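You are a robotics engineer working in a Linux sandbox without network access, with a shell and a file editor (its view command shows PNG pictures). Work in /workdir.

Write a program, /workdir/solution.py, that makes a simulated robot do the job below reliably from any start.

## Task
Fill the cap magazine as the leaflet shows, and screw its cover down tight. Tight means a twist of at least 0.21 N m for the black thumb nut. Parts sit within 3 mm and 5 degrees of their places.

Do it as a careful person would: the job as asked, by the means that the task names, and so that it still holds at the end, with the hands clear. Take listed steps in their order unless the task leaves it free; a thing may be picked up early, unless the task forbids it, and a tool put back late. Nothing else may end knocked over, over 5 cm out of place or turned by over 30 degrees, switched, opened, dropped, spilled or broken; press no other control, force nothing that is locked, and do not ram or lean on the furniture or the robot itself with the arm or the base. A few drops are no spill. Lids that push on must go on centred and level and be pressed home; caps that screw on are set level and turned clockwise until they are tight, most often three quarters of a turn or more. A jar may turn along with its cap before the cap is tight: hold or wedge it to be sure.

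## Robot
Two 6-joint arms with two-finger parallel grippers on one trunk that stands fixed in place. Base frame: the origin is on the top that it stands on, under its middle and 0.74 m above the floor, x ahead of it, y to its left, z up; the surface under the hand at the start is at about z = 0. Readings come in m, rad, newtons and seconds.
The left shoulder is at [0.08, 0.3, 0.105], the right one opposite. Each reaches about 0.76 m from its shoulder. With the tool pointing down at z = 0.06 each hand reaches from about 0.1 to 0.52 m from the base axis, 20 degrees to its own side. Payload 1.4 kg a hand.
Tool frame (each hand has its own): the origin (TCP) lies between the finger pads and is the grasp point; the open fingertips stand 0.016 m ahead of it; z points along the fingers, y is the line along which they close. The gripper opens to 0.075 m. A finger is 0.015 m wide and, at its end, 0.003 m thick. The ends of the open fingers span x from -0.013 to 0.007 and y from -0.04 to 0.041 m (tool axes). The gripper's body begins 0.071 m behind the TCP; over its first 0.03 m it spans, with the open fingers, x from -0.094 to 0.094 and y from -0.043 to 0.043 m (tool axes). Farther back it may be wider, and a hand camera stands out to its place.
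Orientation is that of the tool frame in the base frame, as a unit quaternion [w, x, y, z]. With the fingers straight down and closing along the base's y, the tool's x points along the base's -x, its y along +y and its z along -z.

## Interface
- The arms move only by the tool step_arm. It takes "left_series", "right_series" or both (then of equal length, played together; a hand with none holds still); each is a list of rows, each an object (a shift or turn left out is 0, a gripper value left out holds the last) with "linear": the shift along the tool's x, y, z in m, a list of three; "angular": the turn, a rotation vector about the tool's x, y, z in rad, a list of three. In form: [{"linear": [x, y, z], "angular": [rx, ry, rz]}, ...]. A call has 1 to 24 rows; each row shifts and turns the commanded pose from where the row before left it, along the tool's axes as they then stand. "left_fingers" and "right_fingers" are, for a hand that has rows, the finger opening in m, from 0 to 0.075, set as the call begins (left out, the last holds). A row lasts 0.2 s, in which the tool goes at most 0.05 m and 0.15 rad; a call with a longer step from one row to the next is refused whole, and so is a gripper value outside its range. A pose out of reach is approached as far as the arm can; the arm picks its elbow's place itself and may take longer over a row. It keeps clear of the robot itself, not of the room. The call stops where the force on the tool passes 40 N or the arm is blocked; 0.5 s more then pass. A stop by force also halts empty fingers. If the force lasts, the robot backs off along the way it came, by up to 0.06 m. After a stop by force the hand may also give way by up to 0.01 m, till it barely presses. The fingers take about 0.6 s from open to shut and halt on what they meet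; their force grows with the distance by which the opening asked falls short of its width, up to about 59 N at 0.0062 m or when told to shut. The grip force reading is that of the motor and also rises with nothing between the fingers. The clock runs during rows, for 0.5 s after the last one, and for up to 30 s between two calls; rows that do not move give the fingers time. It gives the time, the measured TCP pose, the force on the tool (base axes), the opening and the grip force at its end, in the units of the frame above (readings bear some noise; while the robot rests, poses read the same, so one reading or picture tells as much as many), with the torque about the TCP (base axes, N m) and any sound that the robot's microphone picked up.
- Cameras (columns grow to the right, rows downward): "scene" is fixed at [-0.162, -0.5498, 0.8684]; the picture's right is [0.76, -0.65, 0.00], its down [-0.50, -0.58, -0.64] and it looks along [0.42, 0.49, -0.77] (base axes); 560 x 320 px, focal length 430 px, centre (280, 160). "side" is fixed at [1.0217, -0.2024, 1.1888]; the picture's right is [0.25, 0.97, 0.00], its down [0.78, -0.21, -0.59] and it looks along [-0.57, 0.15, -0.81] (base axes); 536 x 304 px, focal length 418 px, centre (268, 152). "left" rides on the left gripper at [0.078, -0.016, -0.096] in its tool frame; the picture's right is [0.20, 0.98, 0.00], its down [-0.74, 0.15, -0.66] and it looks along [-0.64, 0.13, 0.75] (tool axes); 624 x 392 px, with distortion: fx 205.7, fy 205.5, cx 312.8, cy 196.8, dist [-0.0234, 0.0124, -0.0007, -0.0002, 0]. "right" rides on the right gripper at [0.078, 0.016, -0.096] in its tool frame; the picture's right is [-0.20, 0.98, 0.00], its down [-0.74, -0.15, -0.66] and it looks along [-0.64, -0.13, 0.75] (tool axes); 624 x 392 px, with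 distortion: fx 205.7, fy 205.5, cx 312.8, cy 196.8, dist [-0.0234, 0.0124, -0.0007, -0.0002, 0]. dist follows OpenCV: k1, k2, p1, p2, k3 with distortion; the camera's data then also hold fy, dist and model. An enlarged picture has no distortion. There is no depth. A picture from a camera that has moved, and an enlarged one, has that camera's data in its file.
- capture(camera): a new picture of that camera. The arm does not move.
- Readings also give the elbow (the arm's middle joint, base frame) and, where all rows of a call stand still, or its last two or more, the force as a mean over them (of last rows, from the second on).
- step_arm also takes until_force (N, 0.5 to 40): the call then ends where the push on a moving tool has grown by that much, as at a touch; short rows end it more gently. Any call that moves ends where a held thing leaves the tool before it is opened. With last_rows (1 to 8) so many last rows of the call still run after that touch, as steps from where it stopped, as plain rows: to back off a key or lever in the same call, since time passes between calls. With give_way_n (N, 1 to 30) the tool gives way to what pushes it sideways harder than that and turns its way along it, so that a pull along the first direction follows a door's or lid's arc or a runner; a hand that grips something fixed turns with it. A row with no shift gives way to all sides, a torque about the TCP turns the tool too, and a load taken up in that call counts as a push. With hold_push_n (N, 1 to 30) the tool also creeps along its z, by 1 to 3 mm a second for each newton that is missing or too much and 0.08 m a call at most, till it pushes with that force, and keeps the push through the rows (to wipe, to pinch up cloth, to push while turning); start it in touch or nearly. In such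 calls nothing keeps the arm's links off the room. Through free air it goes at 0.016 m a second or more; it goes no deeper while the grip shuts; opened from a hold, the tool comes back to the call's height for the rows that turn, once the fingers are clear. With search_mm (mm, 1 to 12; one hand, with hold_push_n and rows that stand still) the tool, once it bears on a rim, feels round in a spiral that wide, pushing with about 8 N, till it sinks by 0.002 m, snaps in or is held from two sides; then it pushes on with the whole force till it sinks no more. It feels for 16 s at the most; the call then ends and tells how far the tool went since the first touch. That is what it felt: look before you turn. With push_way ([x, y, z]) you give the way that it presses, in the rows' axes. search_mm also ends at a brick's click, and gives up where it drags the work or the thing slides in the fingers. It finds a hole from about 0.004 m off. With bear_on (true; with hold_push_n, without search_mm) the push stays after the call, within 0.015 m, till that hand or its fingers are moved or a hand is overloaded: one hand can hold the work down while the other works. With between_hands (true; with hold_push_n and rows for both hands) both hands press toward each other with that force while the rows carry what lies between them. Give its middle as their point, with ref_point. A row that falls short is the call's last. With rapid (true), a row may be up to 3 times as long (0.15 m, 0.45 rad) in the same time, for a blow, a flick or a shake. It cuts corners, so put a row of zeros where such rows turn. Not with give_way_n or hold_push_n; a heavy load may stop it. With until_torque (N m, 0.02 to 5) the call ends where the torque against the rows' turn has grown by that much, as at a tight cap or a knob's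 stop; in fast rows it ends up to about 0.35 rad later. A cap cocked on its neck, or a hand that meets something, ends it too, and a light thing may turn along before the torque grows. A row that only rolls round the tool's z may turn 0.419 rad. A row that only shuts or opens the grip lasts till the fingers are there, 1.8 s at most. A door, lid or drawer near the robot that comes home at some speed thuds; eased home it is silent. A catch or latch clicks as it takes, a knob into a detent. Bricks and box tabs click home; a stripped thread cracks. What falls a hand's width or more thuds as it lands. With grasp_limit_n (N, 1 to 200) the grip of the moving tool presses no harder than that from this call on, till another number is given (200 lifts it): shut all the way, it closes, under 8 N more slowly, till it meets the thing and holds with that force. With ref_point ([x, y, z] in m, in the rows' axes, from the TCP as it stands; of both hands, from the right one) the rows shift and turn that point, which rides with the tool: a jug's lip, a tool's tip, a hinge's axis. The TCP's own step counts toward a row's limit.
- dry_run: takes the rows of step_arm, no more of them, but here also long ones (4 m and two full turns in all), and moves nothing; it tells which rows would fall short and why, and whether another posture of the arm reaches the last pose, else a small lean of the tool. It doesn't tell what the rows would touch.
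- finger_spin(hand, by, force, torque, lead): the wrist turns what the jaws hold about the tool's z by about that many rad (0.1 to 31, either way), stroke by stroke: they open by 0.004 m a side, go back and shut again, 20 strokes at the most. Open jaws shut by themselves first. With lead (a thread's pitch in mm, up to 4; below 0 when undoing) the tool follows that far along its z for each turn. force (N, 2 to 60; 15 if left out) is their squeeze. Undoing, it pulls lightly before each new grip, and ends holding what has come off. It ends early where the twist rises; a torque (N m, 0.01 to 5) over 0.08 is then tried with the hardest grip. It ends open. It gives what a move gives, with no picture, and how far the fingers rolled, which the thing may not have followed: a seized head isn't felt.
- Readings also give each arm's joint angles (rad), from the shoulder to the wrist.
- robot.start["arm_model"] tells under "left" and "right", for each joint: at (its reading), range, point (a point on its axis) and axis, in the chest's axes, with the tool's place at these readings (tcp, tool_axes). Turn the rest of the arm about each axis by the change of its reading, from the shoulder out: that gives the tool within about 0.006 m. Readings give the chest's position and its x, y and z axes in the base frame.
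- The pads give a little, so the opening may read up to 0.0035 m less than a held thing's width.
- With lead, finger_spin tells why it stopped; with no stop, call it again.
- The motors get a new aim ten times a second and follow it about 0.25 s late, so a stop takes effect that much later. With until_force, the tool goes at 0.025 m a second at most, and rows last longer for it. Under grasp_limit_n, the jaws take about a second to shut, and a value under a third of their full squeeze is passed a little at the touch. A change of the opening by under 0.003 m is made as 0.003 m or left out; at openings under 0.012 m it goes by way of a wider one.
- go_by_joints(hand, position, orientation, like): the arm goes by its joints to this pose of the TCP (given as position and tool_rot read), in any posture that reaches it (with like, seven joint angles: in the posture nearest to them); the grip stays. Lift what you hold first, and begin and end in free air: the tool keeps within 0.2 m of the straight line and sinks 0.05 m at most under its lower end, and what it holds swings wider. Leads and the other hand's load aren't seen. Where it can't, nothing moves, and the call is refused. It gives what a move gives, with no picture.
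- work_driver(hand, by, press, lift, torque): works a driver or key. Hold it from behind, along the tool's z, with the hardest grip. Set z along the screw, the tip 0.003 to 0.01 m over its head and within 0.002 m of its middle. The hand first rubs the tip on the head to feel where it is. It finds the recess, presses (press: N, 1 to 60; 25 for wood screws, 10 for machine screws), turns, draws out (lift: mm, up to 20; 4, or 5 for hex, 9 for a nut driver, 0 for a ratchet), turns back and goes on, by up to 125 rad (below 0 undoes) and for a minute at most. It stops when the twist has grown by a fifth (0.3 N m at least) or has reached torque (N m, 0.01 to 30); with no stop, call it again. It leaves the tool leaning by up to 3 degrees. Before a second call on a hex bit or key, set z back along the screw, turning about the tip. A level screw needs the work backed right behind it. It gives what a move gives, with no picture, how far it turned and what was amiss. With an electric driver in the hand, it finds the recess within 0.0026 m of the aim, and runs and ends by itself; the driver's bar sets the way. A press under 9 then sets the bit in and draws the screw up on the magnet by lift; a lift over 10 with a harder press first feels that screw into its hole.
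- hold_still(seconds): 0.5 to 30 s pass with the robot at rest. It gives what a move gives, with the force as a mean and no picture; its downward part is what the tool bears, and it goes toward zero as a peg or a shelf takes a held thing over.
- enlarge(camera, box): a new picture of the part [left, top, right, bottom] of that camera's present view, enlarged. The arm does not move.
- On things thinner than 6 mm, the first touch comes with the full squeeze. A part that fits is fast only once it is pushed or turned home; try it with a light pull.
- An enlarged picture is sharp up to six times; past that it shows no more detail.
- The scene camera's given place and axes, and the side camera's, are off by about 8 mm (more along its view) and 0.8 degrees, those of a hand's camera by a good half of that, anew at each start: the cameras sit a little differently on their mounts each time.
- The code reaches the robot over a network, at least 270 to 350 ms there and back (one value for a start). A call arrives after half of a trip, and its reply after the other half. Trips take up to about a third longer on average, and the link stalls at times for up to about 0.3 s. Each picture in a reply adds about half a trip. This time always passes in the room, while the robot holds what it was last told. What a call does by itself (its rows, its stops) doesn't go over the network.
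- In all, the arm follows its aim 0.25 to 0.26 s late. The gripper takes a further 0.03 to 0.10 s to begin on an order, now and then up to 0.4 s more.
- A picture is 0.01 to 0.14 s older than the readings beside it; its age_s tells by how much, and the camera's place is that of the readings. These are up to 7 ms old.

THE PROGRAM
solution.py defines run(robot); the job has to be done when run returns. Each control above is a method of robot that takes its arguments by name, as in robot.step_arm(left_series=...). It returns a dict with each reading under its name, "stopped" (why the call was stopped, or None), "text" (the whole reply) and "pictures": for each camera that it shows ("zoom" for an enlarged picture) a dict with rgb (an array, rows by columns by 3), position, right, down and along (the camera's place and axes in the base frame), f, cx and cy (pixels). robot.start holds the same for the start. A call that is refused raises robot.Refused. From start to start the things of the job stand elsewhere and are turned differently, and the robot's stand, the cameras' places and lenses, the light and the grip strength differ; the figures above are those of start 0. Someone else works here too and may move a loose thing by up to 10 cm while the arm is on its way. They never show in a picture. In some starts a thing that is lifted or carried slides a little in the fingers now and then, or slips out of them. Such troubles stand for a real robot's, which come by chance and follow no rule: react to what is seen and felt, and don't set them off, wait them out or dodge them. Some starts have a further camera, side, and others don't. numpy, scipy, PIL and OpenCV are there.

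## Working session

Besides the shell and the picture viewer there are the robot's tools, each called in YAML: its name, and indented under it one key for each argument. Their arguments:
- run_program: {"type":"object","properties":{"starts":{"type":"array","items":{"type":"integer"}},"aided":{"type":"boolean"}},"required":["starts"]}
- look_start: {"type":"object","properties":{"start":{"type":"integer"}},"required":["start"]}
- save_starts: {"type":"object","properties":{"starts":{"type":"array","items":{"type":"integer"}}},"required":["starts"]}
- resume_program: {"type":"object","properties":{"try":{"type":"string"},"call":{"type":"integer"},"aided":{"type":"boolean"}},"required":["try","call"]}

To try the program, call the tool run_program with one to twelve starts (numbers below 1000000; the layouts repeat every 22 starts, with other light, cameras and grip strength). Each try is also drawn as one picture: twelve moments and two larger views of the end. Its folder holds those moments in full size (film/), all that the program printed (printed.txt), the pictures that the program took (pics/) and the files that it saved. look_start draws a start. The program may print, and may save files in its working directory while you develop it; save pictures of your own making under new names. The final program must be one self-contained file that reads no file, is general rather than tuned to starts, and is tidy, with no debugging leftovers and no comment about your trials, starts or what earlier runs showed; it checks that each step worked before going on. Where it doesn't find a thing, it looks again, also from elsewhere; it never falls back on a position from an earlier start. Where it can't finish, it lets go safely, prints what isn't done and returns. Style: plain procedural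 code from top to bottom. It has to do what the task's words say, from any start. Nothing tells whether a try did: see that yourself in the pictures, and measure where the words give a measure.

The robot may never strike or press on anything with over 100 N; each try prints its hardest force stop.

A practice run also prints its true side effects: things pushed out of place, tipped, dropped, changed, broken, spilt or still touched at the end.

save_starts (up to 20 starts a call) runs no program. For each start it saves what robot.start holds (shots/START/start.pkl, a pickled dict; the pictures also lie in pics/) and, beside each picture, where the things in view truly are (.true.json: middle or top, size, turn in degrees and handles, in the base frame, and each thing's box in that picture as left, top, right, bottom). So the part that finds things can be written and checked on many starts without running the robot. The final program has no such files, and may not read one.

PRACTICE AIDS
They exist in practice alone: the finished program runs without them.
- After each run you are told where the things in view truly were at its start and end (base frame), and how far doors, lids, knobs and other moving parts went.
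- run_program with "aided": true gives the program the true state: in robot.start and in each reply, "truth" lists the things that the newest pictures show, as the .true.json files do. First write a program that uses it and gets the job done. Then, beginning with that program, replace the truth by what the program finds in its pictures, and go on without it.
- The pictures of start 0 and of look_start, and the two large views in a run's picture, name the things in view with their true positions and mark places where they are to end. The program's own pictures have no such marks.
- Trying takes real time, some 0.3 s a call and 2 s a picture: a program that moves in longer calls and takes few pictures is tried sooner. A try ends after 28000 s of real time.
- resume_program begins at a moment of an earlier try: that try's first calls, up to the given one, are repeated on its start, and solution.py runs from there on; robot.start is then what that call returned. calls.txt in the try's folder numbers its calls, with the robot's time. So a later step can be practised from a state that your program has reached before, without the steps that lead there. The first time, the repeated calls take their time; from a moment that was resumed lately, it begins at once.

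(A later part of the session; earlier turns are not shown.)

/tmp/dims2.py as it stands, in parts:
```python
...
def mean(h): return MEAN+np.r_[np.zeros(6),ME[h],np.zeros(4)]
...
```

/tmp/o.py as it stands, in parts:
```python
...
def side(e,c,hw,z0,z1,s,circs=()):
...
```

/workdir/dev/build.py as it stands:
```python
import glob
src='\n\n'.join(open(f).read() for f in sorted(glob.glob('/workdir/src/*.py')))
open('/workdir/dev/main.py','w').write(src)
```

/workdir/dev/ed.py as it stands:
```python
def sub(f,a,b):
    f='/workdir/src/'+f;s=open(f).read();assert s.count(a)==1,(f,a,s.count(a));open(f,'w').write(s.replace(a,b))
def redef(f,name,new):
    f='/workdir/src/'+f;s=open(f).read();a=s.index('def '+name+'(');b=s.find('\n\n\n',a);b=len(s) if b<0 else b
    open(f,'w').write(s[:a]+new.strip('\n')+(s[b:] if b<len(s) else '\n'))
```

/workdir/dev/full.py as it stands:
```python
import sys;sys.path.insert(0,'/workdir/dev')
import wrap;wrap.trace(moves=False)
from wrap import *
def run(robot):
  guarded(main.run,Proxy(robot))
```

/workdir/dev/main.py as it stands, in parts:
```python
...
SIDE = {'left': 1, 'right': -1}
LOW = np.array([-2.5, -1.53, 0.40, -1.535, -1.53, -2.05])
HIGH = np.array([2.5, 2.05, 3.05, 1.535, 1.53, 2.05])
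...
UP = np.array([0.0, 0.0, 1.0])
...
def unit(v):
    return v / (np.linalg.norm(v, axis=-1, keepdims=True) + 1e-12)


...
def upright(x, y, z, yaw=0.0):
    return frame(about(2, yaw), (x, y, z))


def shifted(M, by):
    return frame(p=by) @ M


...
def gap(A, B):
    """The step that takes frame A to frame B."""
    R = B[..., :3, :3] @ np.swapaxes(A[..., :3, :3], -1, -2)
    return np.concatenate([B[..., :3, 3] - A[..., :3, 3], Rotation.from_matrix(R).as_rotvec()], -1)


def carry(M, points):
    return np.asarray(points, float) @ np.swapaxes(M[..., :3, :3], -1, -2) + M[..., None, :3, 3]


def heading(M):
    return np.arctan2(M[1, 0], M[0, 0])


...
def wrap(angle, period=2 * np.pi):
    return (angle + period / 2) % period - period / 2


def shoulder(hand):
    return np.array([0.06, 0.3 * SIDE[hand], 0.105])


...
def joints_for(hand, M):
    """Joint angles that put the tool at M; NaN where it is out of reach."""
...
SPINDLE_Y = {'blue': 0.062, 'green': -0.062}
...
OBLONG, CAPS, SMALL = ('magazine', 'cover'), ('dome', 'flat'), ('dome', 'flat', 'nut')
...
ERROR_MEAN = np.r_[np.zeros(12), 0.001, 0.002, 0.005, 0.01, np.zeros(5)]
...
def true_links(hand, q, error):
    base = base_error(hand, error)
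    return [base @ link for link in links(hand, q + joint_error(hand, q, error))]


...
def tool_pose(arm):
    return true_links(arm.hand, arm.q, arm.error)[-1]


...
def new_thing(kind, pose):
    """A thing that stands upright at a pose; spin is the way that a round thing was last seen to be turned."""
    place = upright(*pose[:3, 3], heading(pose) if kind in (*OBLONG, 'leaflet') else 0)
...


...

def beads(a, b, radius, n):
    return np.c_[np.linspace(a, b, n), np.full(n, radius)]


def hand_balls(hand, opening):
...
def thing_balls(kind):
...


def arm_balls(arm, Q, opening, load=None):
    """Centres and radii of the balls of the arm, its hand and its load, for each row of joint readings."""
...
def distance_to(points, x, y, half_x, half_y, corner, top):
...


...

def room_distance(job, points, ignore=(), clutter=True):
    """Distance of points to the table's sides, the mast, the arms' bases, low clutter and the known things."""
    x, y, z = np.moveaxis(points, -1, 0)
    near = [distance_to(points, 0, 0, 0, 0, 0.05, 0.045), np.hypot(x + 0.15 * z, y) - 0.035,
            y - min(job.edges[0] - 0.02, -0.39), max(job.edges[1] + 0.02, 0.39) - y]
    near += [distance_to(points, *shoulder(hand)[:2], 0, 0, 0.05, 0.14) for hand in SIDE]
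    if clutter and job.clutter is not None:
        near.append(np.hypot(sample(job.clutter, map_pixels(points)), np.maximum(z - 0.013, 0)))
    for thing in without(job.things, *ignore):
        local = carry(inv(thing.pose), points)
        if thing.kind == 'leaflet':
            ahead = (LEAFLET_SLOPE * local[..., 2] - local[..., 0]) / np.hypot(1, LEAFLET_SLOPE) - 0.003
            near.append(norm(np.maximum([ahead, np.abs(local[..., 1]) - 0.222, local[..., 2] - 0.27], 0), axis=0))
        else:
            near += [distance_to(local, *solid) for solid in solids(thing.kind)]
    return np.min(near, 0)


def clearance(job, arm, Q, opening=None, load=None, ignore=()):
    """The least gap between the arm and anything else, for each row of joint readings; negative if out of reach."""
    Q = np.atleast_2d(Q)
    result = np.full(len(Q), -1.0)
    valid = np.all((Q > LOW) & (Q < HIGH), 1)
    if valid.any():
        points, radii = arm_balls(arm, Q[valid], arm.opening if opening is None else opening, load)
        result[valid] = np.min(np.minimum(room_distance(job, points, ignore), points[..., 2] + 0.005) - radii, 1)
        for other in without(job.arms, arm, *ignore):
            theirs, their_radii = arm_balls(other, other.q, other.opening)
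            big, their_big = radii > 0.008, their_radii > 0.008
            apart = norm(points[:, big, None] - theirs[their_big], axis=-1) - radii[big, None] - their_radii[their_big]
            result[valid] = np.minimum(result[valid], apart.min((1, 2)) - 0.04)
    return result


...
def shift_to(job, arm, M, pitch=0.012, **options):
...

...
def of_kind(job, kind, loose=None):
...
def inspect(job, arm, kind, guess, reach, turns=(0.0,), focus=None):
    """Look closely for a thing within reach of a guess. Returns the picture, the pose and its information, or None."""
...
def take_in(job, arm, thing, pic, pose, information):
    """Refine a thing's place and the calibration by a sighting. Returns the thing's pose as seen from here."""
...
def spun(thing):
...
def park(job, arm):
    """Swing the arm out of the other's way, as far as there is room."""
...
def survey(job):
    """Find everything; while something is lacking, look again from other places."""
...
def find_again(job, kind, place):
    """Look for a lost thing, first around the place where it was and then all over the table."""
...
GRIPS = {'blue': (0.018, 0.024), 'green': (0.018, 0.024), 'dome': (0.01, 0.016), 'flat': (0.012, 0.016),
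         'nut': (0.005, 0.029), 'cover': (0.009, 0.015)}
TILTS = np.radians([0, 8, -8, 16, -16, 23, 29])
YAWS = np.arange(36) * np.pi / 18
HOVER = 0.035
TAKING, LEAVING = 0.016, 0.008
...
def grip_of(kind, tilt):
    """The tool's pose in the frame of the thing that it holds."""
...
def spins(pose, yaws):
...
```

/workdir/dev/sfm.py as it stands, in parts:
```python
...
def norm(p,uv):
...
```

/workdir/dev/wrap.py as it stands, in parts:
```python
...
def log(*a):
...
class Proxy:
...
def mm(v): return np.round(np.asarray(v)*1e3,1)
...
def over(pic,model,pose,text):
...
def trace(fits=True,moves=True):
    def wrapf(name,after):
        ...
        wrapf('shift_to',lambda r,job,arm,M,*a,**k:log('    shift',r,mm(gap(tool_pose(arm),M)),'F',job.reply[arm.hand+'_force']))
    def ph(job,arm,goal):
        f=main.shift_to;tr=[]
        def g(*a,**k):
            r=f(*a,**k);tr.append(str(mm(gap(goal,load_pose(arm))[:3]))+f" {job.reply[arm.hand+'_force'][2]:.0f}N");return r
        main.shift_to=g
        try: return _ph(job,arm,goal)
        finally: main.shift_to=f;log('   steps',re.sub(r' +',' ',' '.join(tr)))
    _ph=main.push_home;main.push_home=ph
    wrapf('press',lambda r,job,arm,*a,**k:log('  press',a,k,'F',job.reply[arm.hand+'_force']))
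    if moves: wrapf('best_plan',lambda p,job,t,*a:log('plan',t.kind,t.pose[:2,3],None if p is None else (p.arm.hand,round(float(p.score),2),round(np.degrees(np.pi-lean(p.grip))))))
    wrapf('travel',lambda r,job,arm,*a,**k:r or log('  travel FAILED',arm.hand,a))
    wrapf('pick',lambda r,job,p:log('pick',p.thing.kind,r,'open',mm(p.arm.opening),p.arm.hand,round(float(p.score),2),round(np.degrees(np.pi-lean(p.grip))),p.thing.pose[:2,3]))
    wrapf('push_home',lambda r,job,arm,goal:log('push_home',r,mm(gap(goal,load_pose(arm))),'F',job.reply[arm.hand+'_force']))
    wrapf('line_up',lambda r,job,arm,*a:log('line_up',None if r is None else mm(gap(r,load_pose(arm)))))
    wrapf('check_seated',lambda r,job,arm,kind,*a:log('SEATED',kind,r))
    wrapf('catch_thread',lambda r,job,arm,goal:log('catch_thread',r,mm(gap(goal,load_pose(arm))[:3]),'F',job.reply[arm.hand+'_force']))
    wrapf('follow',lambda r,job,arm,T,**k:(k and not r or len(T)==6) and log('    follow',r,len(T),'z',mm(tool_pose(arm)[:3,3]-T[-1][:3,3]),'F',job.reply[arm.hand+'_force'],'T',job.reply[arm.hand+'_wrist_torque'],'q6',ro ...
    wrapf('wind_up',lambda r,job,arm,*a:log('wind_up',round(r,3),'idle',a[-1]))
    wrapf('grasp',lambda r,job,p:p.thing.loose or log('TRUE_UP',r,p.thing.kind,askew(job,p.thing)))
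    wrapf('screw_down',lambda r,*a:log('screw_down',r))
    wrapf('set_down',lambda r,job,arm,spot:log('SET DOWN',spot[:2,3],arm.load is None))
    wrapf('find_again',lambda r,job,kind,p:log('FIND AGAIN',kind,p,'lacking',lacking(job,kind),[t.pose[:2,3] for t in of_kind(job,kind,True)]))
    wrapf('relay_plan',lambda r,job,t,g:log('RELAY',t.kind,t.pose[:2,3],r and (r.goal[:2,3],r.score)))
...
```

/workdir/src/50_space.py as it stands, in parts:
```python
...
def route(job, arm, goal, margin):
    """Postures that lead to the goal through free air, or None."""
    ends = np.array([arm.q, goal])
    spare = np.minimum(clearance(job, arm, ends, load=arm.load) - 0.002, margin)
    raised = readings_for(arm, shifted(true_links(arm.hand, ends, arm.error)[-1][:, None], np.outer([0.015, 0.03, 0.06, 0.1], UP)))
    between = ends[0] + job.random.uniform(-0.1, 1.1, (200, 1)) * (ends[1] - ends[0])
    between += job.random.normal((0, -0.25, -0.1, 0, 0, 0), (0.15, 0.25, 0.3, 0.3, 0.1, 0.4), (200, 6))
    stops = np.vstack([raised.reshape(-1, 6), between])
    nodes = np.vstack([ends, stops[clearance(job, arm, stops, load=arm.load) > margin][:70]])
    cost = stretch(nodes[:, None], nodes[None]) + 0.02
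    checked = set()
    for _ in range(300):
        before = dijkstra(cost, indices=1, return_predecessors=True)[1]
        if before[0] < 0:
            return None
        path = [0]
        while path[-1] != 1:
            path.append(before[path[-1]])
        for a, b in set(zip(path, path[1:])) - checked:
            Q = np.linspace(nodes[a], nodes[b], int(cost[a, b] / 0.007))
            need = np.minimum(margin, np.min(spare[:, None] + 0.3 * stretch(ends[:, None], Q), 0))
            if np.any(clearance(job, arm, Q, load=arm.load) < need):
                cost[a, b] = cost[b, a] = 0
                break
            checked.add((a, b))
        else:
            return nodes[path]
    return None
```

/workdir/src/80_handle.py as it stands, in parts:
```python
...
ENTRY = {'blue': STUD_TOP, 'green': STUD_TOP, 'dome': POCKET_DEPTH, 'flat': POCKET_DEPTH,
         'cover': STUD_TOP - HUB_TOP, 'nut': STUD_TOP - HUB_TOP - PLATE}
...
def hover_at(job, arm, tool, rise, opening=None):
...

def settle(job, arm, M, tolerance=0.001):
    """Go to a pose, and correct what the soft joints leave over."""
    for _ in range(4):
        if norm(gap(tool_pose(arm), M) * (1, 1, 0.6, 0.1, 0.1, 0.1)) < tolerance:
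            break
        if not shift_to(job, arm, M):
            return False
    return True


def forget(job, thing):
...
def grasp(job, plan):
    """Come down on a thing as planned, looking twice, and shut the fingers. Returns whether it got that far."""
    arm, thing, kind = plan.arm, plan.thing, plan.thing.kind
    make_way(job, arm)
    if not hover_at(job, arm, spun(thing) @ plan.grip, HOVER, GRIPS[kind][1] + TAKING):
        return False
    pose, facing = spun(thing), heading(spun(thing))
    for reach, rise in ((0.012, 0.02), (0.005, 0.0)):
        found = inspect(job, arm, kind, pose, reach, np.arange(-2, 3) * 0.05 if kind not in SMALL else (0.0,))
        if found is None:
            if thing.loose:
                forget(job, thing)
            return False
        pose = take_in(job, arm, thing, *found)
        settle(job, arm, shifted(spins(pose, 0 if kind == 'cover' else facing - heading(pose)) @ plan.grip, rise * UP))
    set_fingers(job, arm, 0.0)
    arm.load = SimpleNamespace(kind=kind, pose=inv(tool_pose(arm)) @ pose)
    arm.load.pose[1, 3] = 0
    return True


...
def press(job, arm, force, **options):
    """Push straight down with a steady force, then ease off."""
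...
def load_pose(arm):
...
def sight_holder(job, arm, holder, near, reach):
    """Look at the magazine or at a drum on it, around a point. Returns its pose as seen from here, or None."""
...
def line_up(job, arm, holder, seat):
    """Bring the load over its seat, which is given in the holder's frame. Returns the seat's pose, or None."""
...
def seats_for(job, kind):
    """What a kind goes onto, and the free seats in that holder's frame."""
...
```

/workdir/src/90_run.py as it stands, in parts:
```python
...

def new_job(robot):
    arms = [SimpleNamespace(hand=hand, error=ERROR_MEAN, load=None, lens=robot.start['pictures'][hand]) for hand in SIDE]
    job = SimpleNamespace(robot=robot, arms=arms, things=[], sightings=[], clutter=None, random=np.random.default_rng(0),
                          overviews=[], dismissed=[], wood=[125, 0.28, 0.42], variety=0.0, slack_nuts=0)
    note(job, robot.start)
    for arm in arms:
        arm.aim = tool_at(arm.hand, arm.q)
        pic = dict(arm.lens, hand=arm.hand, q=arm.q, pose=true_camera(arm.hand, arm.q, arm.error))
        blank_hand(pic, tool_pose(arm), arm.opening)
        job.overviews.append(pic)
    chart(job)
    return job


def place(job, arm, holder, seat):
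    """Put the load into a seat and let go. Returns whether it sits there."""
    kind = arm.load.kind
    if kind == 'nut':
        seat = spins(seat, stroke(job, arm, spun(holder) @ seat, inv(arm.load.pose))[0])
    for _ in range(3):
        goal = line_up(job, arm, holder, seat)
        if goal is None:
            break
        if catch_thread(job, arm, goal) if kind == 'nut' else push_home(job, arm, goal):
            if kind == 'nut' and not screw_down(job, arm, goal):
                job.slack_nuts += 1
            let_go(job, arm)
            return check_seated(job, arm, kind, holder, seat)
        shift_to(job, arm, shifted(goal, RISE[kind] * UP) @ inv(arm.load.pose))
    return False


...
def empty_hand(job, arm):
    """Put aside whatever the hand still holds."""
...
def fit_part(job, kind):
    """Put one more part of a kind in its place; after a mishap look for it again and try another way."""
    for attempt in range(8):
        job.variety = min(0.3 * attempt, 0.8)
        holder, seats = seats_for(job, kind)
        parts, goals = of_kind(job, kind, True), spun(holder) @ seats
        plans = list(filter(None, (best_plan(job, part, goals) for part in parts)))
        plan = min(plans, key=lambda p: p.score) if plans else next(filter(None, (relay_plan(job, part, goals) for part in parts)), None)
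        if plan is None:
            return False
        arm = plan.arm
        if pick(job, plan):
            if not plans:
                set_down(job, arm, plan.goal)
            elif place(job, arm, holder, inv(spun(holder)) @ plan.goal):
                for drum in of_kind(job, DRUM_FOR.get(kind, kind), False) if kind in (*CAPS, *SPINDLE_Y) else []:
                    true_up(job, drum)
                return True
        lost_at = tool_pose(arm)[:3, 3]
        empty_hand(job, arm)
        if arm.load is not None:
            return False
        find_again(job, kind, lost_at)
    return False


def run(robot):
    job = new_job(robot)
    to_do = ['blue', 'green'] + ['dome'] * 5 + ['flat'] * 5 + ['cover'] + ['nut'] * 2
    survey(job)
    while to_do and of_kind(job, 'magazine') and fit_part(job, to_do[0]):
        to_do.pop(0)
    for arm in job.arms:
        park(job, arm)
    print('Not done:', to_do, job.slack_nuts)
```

View /tmp/m.png

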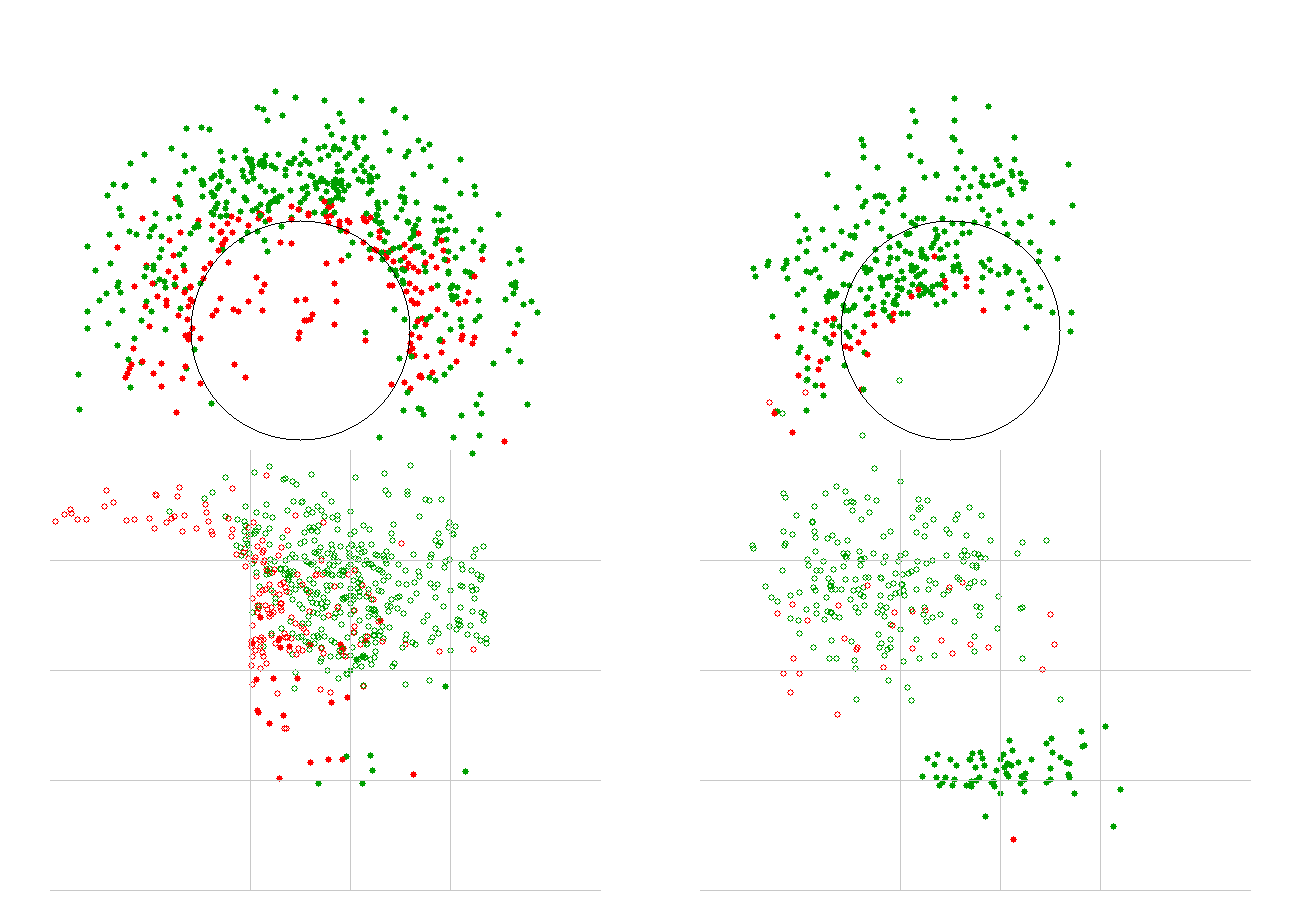

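```bash
cd /workdir && cat > /tmp/d.py <<'E'
import sys;sys.path.insert(0,'/workdir/dev')
import pickle,numpy as np,collections,re
from main import *
from scipy.optimize import minimize
np.set_printoptions(precision=4,suppress=True,linewidth=200)
Ds=[pickle.load(open(f'/workdir/runs/026_start{s}/dry.pkl','rb')) for s in range(4)]+[pickle.load(open('/workdir/runs/025_start14/dry.pkl','rb'))]
arm=SimpleNamespace(hand='left',error=np.zeros(21));S=shoulder('left')
Ps=[];bad=[];Qs=[]
for D,o in zip(Ds,(.032,.032,.045,.075,.075)):
    Q=np.array([d[0] for d in D]);P,R=arm_balls(arm,Q,o);Ps.append(P[:,6:]);bad+=['body' in d[2] for d in D];Qs.append(Q)
P=np.concatenate(Ps).astype(np.float32);R=R[6:];bad=np.array(bad);Q=np.concatenate(Qs)
grp=np.zeros(65,int)
for o in(0,23): grp[o:o+15]=0;grp[o+15:o+19]=1;grp[o+19:o+23]=2
grp[46:58]=3;grp[58:61]=4;grp[61:]=5
names='r top px py ptop pcx tr ttop mast g1 g2 g3 g5 bx by btop'.split()
x0=np.array([.05,.15,.04,.1,.03,0.06,.05,.045,.03,0,0,0,0,.02,.3,.02])
def parts(v):
    x,y,z=np.moveaxis(P,-1,0);RR=R+np.array([0,v[9],v[10],v[11],0,v[12]])[grp]
    G=np.array([distance_to(P,*S[:2],0,0,v[0],v[1]),distance_to(P,v[5],.3,v[2],v[3],0,v[4]),distance_to(P,0,0,0,0,v[6],v[7]),np.hypot(x+.15*z,y)-v[8],distance_to(P,0,0,v[13],v[14],0,v[15])])-RR
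    return G
def loss(v):
    g=parts(v).min((0,2))-.012
    return np.mean(np.log1p(np.logaddexp(0,np.where(bad,g,-g)/.002)))+ .5*np.sum((v-x0)**2)
r=minimize(loss,x0,method='Powell',options=dict(maxfev=2500,xtol=1e-2,ftol=1e-3),bounds=[(a-.05,a+.05) for a in x0])
v=r.x;print(dict(zip(names,v.round(4).tolist())),r.fun)
G=parts(v);g=G.min((0,2));print('errors',(bad&(g>.012)).sum(),(~bad&(g<.012)).sum(),'bad pct',np.percentile(g[bad],[90,95,99,100]),'good pct',np.percentile(g[~bad],[0,1,5,10]))
for i in np.argsort(-g*bad)[:10]:
    w,k=np.unravel_index(G[:,i].argmin(),G[:,i].shape);print(round(g[i],3),w,k,P[i,k],Q[i].round(2))
print('active',collections.Counter((int(np.unravel_index(G[:,i].argmin(),G[:,i].shape)[0]),int(grp[np.unravel_index(G[:,i].argmin(),G[:,i].shape)[1]])) for i in np.where(bad)[0]))
E
OMP_NUM_THREADS=1 timeout 500 python3 /tmp/d.py
```

```text
{'r': 0.0459, 'top': 0.1618, 'px': 0.0249, 'py': 0.0882, 'ptop': 0.0493, 'pcx': 0.059, 'tr': 0.0318, 'ttop': 0.0385, 'mast': 0.0239, 'g1': 0.008, 'g2': 0.0118, 'g3': 0.0028, 'g5': -0.0118, 'bx': -0.0121, 'by': 0.3, 'btop': 0.0285} 0.11829360566487468
errors 87 69 bad pct [0.0135 0.0187 0.0284 0.0378] good pct [-0.0003  0.0084  0.0124  0.0154]
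0.038 3 56 [-0.0157  0.0822  0.1396] [-2.1  -0.15  2.27  1.13  0.26 -1.18]
0.037 4 34 [0.0046 0.1613 0.0647] [-2.21 -0.01  2.2   1.28  0.23 -0.59]
0.034 3 56 [0.0055 0.0743 0.127 ] [-2.03 -0.17  2.36  1.02  0.39 -1.38]
0.031 3 54 [-0.0323  0.0744  0.1076] [-2.04 -0.04  2.26  1.19  0.3  -0.82]
0.03 3 54 [0.0072 0.0707 0.1099] [-1.86 -0.11  2.31  1.16  0.34 -0.99]
0.03 4 42 [0.0005 0.1555 0.0773] [-2.21 -0.21  2.36  1.1   0.26 -1.18]
0.028 3 54 [0.0246 0.0572 0.1394] [-1.79 -0.16  2.23  1.2   0.05 -0.39]
0.028 3 45 [0.0445 0.0446 0.0885] [-1.45  0.01  2.21  0.92 -0.   -0.38]
0.028 3 55 [-0.003   0.0711  0.1264] [-1.91 -0.18  2.32  1.03  0.28 -1.47]
0.028 4 33 [0.0097 0.1316 0.0501] [-1.96 -0.21  2.3   1.06 -0.   -0.99]
active Counter({(0, 1): 159, (0, 5): 102, (1, 0): 86, (1, 1): 65, (1, 2): 63, (0, 3): 48, (3, 3): 29, (0, 2): 24, (3, 1): 13, (3, 2): 13, (4, 2): 11, (4, 0): 8, (2, 1): 6, (3, 4): 3, (3, 5): 2, (2, 2): 2, (4, 1): 2, (1, 3): 1})
```

```bash
cd /workdir && cat > /tmp/e.py <<'E'
import sys;sys.path.insert(0,'/workdir/dev')
from ed import *
sub('50_space.py','''def beads(a, b, radius, n):''','''# The mast's foot, the cross bar, and an arm's base with its plate, as solids on the robot's left side.
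BODY = [(0, 0, 0, 0, 0.04, 0.045), (0, 0, 0, 0.3, 0, 0.03), (0.06, 0.3, 0, 0, 0.046, 0.16), (0.06, 0.3, 0.025, 0.088, 0, 0.05)]


def beads(a, b, radius, n):''')
redef('50_space.py','arm_balls','''
def arm_balls(hand, error, Q, opening, load=None):
    """Centres and radii of the balls of an arm, its hand and its load, for each row of joint readings."""
    F = true_links(hand, Q, error)
    parts = [(F[1], beads((0, 0, 0.19), (0, 0, 0.264), 0.045, 2)), (F[2], beads((0.05, 0, 0.06), (0.245, 0, 0.06), 0.04, 4)),
             (F[6], hand_balls(hand, opening))]
    if load is not None:
        parts.append((F[6] @ load.pose, thing_balls(load.kind)))
    return np.concatenate([carry(M, balls[:, :3]) for M, balls in parts], -2), np.concatenate([b[:, 3] for _, b in parts])
''')
sub('50_space.py','''def room_distance(job, points, ignore=(), clutter=True):
    """Distance of points to the table's sides, the mast, the arms' bases, low clutter and the known things."""
    x, y, z = np.moveaxis(points, -1, 0)
    near = [distance_to(points, 0, 0, 0, 0, 0.05, 0.045), np.hypot(x + 0.15 * z, y) - 0.035,
            y - min(job.edges[0] - 0.02, -0.39), max(job.edges[1] + 0.02, 0.39) - y]
    near += [distance_to(points, *shoulder(hand)[:2], 0, 0, 0.05, 0.14) for hand in SIDE]
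''','''def body_distance(points):
    x, y, z = np.moveaxis(points, -1, 0)
    mirrored = np.stack([x, np.abs(y), z], -1)
    return np.min([np.hypot(x + 0.15 * z, y) - 0.03, *(distance_to(mirrored, *solid) for solid in BODY)], 0)


def guard_gap(hand, Q, opening):
    """The room that the robot's own guard leaves the hand; it goes by the readings and is strict with the fingers."""
    points, radii = arm_balls(hand, np.zeros_like(ERROR_MEAN), Q, opening)
    return np.min(body_distance(points) - radii - np.where(radii < 0.02, 0.02, 0.002), 1)


def room_distance(job, points, ignore=(), clutter=True):
    """Distance of points to the robot's body, the table's sides, low clutter and the known things."""
    _, y, z = np.moveaxis(points, -1, 0)
    near = [body_distance(points), y - min(job.edges[0] - 0.02, -0.39), max(job.edges[1] + 0.02, 0.39) - y]
''')
sub('50_space.py','''    Q = np.atleast_2d(Q)
''','''    Q, opening = np.atleast_2d(Q), arm.opening if opening is None else opening
''')
sub('50_space.py','''        points, radii = arm_balls(arm, Q[valid], arm.opening if opening is None else opening, load)
        result[valid] = np.min(np.minimum(room_distance(job, points, ignore), points[..., 2] + 0.005) - radii, 1)
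''','''        points, radii = arm_balls(arm.hand, arm.error, Q[valid], opening, load)
        room = np.min(np.minimum(room_distance(job, points, ignore), points[..., 2] + 0.005) - radii, 1)
        result[valid] = np.minimum(room, guard_gap(arm.hand, Q[valid], opening))
''')
sub('50_space.py','arm_balls(other, other.q, other.opening)','arm_balls(other.hand, other.error, other.q, other.opening)')
sub('80_handle.py','23, 29])','23, -23, 29, 36, 44])')
E
python3 /tmp/e.py && python3 dev/build.py && cat > /tmp/d.py <<'E'
import sys;sys.path.insert(0,'/workdir/dev')
import pickle,numpy as np,collections,re
from main import *
np.set_printoptions(precision=3,suppress=True,linewidth=200)
Ds=[pickle.load(open(f'/workdir/runs/026_start{s}/dry.pkl','rb')) for s in range(4)]+[pickle.load(open('/workdir/runs/025_start14/dry.pkl','rb'))]
g=np.concatenate([guard_gap('left',np.array([d[0] for d in D]),o) for D,o in zip(Ds,(.032,.032,.045,.075,.075))]);bad=np.array(['body' in d[2] for D in Ds for d in D])
for a,b in zip([-1,-.01,-.005,0,.003,.006,.01,.015],[-.01,-.005,0,.003,.006,.01,.015,1]): k=(g>a)&(g<=b);print(a,b,k.sum(),bad[k].sum())
S=shoulder('left')
def best(kind,p):
    out=[]
    for hand in SIDE:
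      for tilt in TILTS:
        M=spins(upright(*p,0),YAWS)@grip_of(kind,tilt);Q=joints_for(hand,np.array([M,shifted(M,HOVER*UP)]))
        ok=np.all((Q>LOW+.05)&(Q<HIGH-.05),(0,2))
        if ok.any(): d=guard_gap(hand,Q[:,ok].reshape(-1,6),GRIPS[kind][1]+TAKING).reshape(2,-1).min(0);out.append((round(d.max()*1e3),round(np.degrees(tilt))))
    return max(out,default=None)
for kind in('dome','nut'):
  for r in (.08,.09,.1,.12): print(kind,r,[best(kind,S[:2]+r*np.array([np.cos(a),np.sin(a)])) for a in(-1.1,-.8,-.4,0,.4,.8,1.1)])
print([best('dome',p) for p in[(.062,.072),(.1,0),(.061,.095),(.118,.403),(.131,.351),(.066,.472)]],best('green',(.01,.114)))
E
OMP_NUM_THREADS=1 timeout 500 python3 /tmp/d.py
```

```text
-1 -0.01 460 418
-0.01 -0.005 175 111
-0.005 0 170 61
0 0.003 125 14
0.003 0.006 116 17
0.006 0.01 151 12
0.01 0.015 179 4
0.015 1 684 0
dome 0.08 [(-14, -23), (0, -23), (4, 44), (-1, -23), (0, -23), (-10, -23), (-15, -8)]
dome 0.09 [(-9, -23), (9, -23), (14, 44), (9, -23), (9, -23), (-1, -23), (-10, -16)]
dome 0.1 [(-1, 44), (17, -16), (23, 44), (19, -23), (19, -23), (8, -23), (-2, -23)]
dome 0.12 [(14, 44), (33, -16), (38, -23), (39, -23), (39, -23), (25, -23), (13, -23)]
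nut 0.08 [(-14, -23), (-3, -23), (4, 44), (-2, -23), (-3, -23), (-14, -16), (-16, -16)]
nut 0.09 [(-6, -8), (7, -23), (14, 44), (8, -23), (7, -23), (-5, -23), (-10, -16)]
nut 0.1 [(3, 44), (15, -23), (23, 44), (17, -23), (16, -23), (5, -23), (-1, -23)]
nut 0.12 [(17, 44), (33, -16), (42, 44), (36, -23), (36, -23), (24, -23), (16, -23)]
[(27, 44), (36, -23), (35, 44), (14, -23), (2, -23), (58, -16)] (-11, 44)
```

```bash
cd /workdir && ls shots/12/pics/ && python3 -c "
import cv2,glob,numpy as np
ims=[cv2.imread(f) for f in sorted(glob.glob('shots/12/pics/*.png')) if 'scene' in f or 'side' in f]
ims=[cv2.resize(i,(900,515),interpolation=cv2.INTER_CUBIC) for i in ims]
cv2.imwrite('/tmp/m.png',np.vstack(ims))"; cat shots/12/pics/*scene*.true.json | python3 -c "
import json,sys
d=json.load(sys.stdin)
for t in (d if isinstance(d,list) else d['things']): print(t['name'],t['centre'])"
```

```text
000_left.json
000_left.png
000_left.true.json
000_right.json
000_right.png
000_right.true.json
000_scene.json
000_scene.png
000_scene.true.json
000_side.json
000_side.png
000_side.true.json
blue drum [0.353, 0.371, 0.015]
domed weld cap [0.136, -0.115, 0.011]
domed weld cap [0.124, -0.054, 0.011]
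domed weld cap [0.211, 0.179, 0.011]
domed weld cap [0.437, 0.098, 0.011]
green drum [0.01, -0.114, 0.015]
flat weld cap [0.177, -0.275, 0.011]
flat weld cap [0.263, -0.394, 0.011]
flat weld cap [0.438, -0.258, 0.011]
flat weld cap [0.484, -0.273, 0.011]
flat weld cap [0.207, -0.345, 0.011]
clear magazine cover [0.392, -0.05, 0.013]
black thumb nut [0.176, -0.415, 0.008]
black thumb nut [0.248, -0.264, 0.008]
leaflet [0.594, -0.003, 0.133]
```

View /tmp/m.png

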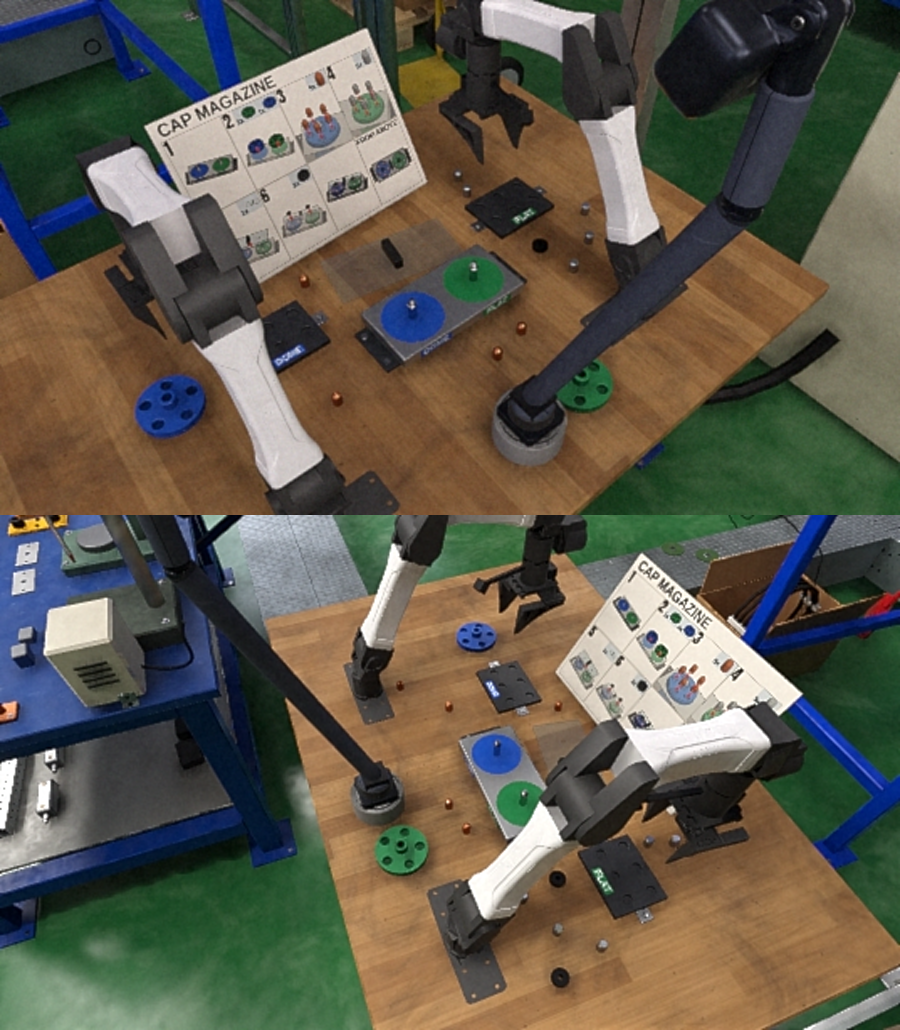

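```bash
cd /workdir && cat > /tmp/d2.py <<'E'
import sys;sys.path.insert(0,'/workdir/dev')
import pickle,numpy as np,collections,re
from main import *
from scipy.optimize import minimize
np.set_printoptions(precision=4,suppress=True,linewidth=200)
Ds=[pickle.load(open(f'/workdir/runs/026_start{s}/dry.pkl','rb')) for s in range(4)]+[pickle.load(open('/workdir/runs/025_start14/dry.pkl','rb'))]
S=shoulder('left')
Ps=[];bad=[];Qs=[]
for D,o in zip(Ds,(.032,.032,.045,.075,.075)):
    Q=np.array([d[0] for d in D]);P,R=arm_balls('left',np.zeros(21),Q,o);Ps.append(P[:,6:]);bad+=['body' in d[2] for d in D];Qs.append(Q)
P=np.concatenate(Ps).astype(np.float32);R=R[6:];bad=np.array(bad);Q=np.concatenate(Qs)
names='r top px py ptop pcx tr ttop mast slope mf mc mx mt'.split()
x0=np.array([.046,.16,.03,.1,.04,0.06,.045,.045,.028,.015,.02,.002,0,.015])
def parts(v):
    x,y,z=np.moveaxis(P,-1,0);RR=R+np.where(R<.005,v[13],np.where(R<.02,v[10],v[11]))
    return np.array([distance_to(P,*S[:2],0,0,v[0],v[1]),distance_to(P,v[5],.3,v[2],v[3],0,v[4]),distance_to(P,0,0,0,0,v[6],v[7]),np.hypot(x+10*v[9]*z-v[12],y)-v[8]])-RR
def loss(v):
    g=parts(v).min((0,2))
    return np.mean(np.log1p(np.logaddexp(0,np.where(bad,g,-g)/.003)))+ 5*np.sum((v-x0)**2)
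r=minimize(loss,x0,method='Nelder-Mead',options=dict(maxfev=2500,initial_simplex=np.vstack([x0,x0+.008*np.eye(14)]),adaptive=True))
v=r.x;print(dict(zip(names,v.round(4).tolist())),r.fun)
G=parts(v);g=G.min((0,2))
for a,b in zip([-1,-.01,-.005,0,.003,.006,.01,.015],[-.01,-.005,0,.003,.006,.01,.015,1]): k=(g>a)&(g<=b);print(a,b,k.sum(),bad[k].sum())
for i in np.argsort(-g*bad)[:8]:
    w,k=np.unravel_index(G[:,i].argmin(),G[:,i].shape);print(round(g[i],3),w,k,P[i,k],Q[i].round(2))
E
OMP_NUM_THREADS=1 timeout 500 python3 /tmp/d2.py
```

```text
{'r': 0.0406, 'top': 0.162, 'px': 0.0222, 'py': 0.0856, 'ptop': 0.0513, 'pcx': 0.0561, 'tr': 0.0296, 'ttop': 0.0381, 'mast': 0.0416, 'slope': 0.0396, 'mf': 0.0222, 'mc': 0.0037, 'mx': -0.0003, 'mt': 0.0203} 0.12063017021922467
-1 -0.01 342 337
-0.01 -0.005 124 113
-0.005 0 152 109
0 0.003 75 27
0.003 0.006 99 16
0.006 0.01 149 19
0.01 0.015 175 13
0.015 1 944 3
0.024 3 18 [0.0011 0.086  0.1107] [-2.21 -0.21  2.36  1.1   0.26 -1.18]
0.018 3 46 [0.0527 0.0228 0.1115] [-1.45  0.01  2.21  0.92 -0.   -0.38]
0.016 0 61 [0.1448 0.2965 0.1074] [ 0.23 -0.51  2.53  0.73  0.03  0.07]
0.014 1 19 [0.0706 0.1856 0.0858] [-1.08 -0.56  2.51  1.15 -0.13  1.92]
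0.013 3 18 [-0.0317  0.0858  0.0828] [-2.27 -0.24  2.5   0.87  0.28 -1.61]
0.013 3 61 [0.0463 0.0055 0.0898] [-1.32  0.07  2.14  0.9   0.4   1.48]
0.013 3 61 [0.0463 0.0055 0.0898] [-1.32  0.07  2.14  0.9   0.4   1.48]
0.013 0 22 [0.1439 0.3123 0.0791] [ 0.15 -0.53  2.63  1.04 -0.14  1.59]
```

```bash
cd /workdir && cat > /tmp/e.py <<'E'
import sys;sys.path.insert(0,'/workdir/dev')
from ed import *
sub('50_space.py','''# The mast's foot, the cross bar, and an arm's base with its plate, as solids on the robot's left side.
BODY = [(0, 0, 0, 0, 0.04, 0.045), (0, 0, 0, 0.3, 0, 0.03), (0.06, 0.3, 0, 0, 0.046, 0.16), (0.06, 0.3, 0.025, 0.088, 0, 0.05)]''',
'''# The mast's foot, and the left arm's base with its plate.
BODY = [(0, 0, 0, 0, 0.042, 0.04), (0.06, 0.3, 0, 0, 0.042, 0.16), (0.056, 0.3, 0.022, 0.086, 0, 0.05)]''')
sub('50_space.py','np.hypot(x + 0.15 * z, y) - 0.03,','np.hypot(x + 0.25 * z, y) - 0.035,')
redef('50_space.py','guard_gap','''
def guard_gap(hand, Q, opening):
    """The room that the robot's own guard leaves the hand: it goes by the readings, and its limit is known only roughly."""
    points, radii = arm_balls(hand, np.zeros_like(ERROR_MEAN), Q, opening)
    room = np.min(body_distance(points) - radii - np.where(radii < 0.02, 0.022, 0.004), 1)
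    return np.interp(room, (-0.008, 0.012, 1), (0, 0.006, 1))
''')
redef('80_handle.py','settle','''
def settle(job, arm, M, tolerance=0.001):
    """Go to a pose, and correct what the soft joints leave over. Returns whether the tool is nearly there."""
    for _ in range(4):
        if distance_from(arm, M) < tolerance or not shift_to(job, arm, M):
            break
    return distance_from(arm, M) < tolerance + 0.003
''')
sub('80_handle.py','''def settle(job''','''def distance_from(arm, M):
    return norm(gap(tool_pose(arm), M) * (1, 1, 0.6, 0.1, 0.1, 0.1))


def settle(job''')
sub('80_handle.py','''        settle(job, arm, shifted(spins(pose, 0 if kind == 'cover' else facing - heading(pose)) @ plan.grip, rise * UP))
''','''        tool = spins(pose, 0 if kind == 'cover' else facing - heading(pose)) @ plan.grip
        if not settle(job, arm, shifted(tool, rise * UP)) and rise == 0:
            shift_to(job, arm, shifted(tool_pose(arm), HOVER * UP))
            return False
''')
redef('80_handle.py','push_home','''
def push_home(job, arm, goal, feel=False):
    """Lower the load into its seat and, if asked, feel for the hole where it bears on a rim. Returns whether it went home."""
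    entry = ENTRY[arm.load.kind]
    forces = [8, 14, 22] if feel else []
    for _ in range(16):
        off = gap(goal, load_pose(arm))[:3]
        above = off[2] > entry + 0.0025
        step = 0.003 if above else np.clip(off[2] + 0.003, 0.005, 0.008)
        aside = off[:2] * (off[2] > entry - 0.001)
        shift_to(job, arm, shifted(tool_pose(arm), (*-aside, -step)), 0.004)
        height = load_pose(arm)[2, 3] - goal[2, 3]
        blocked = off[2] - height < 0.3 * step and not above
        if height < (min(0.0035, entry / 2) if blocked else -0.002):
            return True
        if blocked and not forces:
            break
        if blocked:
            press(job, arm, forces.pop(0), search_mm=4)
    return False
''')
redef('80_handle.py','check_seated','''
def seen_in_seat(job, arm, part):
    kind = part.kind
    pose = sight_holder(job, arm, part.holder, None, 0.005)
    goal = (spun(part.holder) if pose is None else pose) @ part.seat
    found = inspect(job, arm, kind, goal, 0.006, (0.0,) if kind in SMALL else np.arange(-2, 3) * 0.05)
    if found is None or norm(np.cross(found[1][:3, 3] - goal[:3, 3], unit(goal[:3, 3] - found[0]['pose'][:3, 3]))) > 0.002:
        return False
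    if kind in SPINDLE_Y:
        part.holder = None
        take_in(job, arm, part, *found)
    return True


def check_seated(job, arm, kind, holder, seat):
    """See, if need be from several sides, that a part which was let go sits in its seat, and count it as placed if so."""
    part = new_thing(kind, spun(holder) @ seat)
    part.loose, part.holder, part.seat = False, holder, seat
    job.things.append(part)
    others = shifted(spins(part.pose, [0.5, -0.5, 1.1, -1.1]) @ inv(part.pose) @ tool_pose(arm), 0.01 * UP)
    if seen_in_seat(job, arm, part) or any(hover_at(job, arm, tool, 0) and seen_in_seat(job, arm, part) for tool in others):
        return True
    forget(job, part)
    return False
''')
sub('50_space.py','''    ends = np.array([arm.q, goal])
''','''    if not np.all((goal > LOW) & (goal < HIGH)):
        return None
    ends = np.array([arm.q, goal])
''')
sub('90_run.py','''    for _ in range(3):
        goal = line_up(''','''    for attempt in range(4):
        goal = line_up(''')
sub('90_run.py','else push_home(job, arm, goal):','else push_home(job, arm, goal, feel=attempt > 0):')
sub('90_run.py','''        holder, seats = seats_for(job, kind)
''','''        holder, seats = seats_for(job, kind)
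        if not of_kind(job, kind, True):
            find_again(job, kind, holder.pose[:3, 3])
''')
redef('90_run.py','run','''
def run(robot):
    job = new_job(robot)
    to_do = ['blue', 'green'] + ['dome'] * 5 + ['flat'] * 5 + ['cover'] + ['nut'] * 2
    try:
        survey(job)
        while to_do and of_kind(job, 'magazine') and fit_part(job, to_do[0]):
            to_do.pop(0)
    except robot.Refused as refusal:
        print('The robot refused a call:', refusal)
    for arm in job.arms:
        empty_hand(job, arm)
        park(job, arm)
    if to_do:
        print('Not done, still to be put in place:', ', '.join(NAMES[kind] for kind in to_do))
    if job.slack_nuts:
        print('Not done:', job.slack_nuts, 'thumb nut(s) did not get tight.')
    if not to_do and not job.slack_nuts:
        print('The magazine is filled and its cover is screwed down tight.')
''')
sub('90_run.py','''def new_job(robot):''','''NAMES = {'blue': 'blue drum', 'green': 'green drum', 'dome': 'domed cap', 'flat': 'flat cap', 'cover': 'cover', 'nut': 'thumb nut'}


def new_job(robot):''')
E
python3 /tmp/e.py && python3 dev/build.py && OMP_NUM_THREADS=1 timeout 500 python3 /tmp/d.py | tail -1
python3 - <<'E'
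s=open('/workdir/dev/wrap.py').read()
s=s.replace("def ph(job,arm,goal):","def ph(job,arm,goal,**kw):").replace("return _ph(job,arm,goal)","return _ph(job,arm,goal,**kw)").replace("lambda r,job,arm,goal:log('push_home'","lambda r,job,arm,goal,**k:log('push_home'")
s=s.replace("    wrapf('travel',","    wrapf('settle',lambda r,job,arm,M,*a:r or log('  settle FAILED',mm(gap(tool_pose(arm),M))))\n    wrapf('seen_in_seat',lambda r,job,arm,p:r or log('  seen_in_seat False',p.kind))\n    wrapf('travel',")
open('/workdir/dev/wrap.py','w').write(s)
E
cp dev/full.py solution.py
```

```text
[(22, 44), (26, -23), (31, 36), (12, -23), (4, -23), (53, -23)] (24, -8)
```

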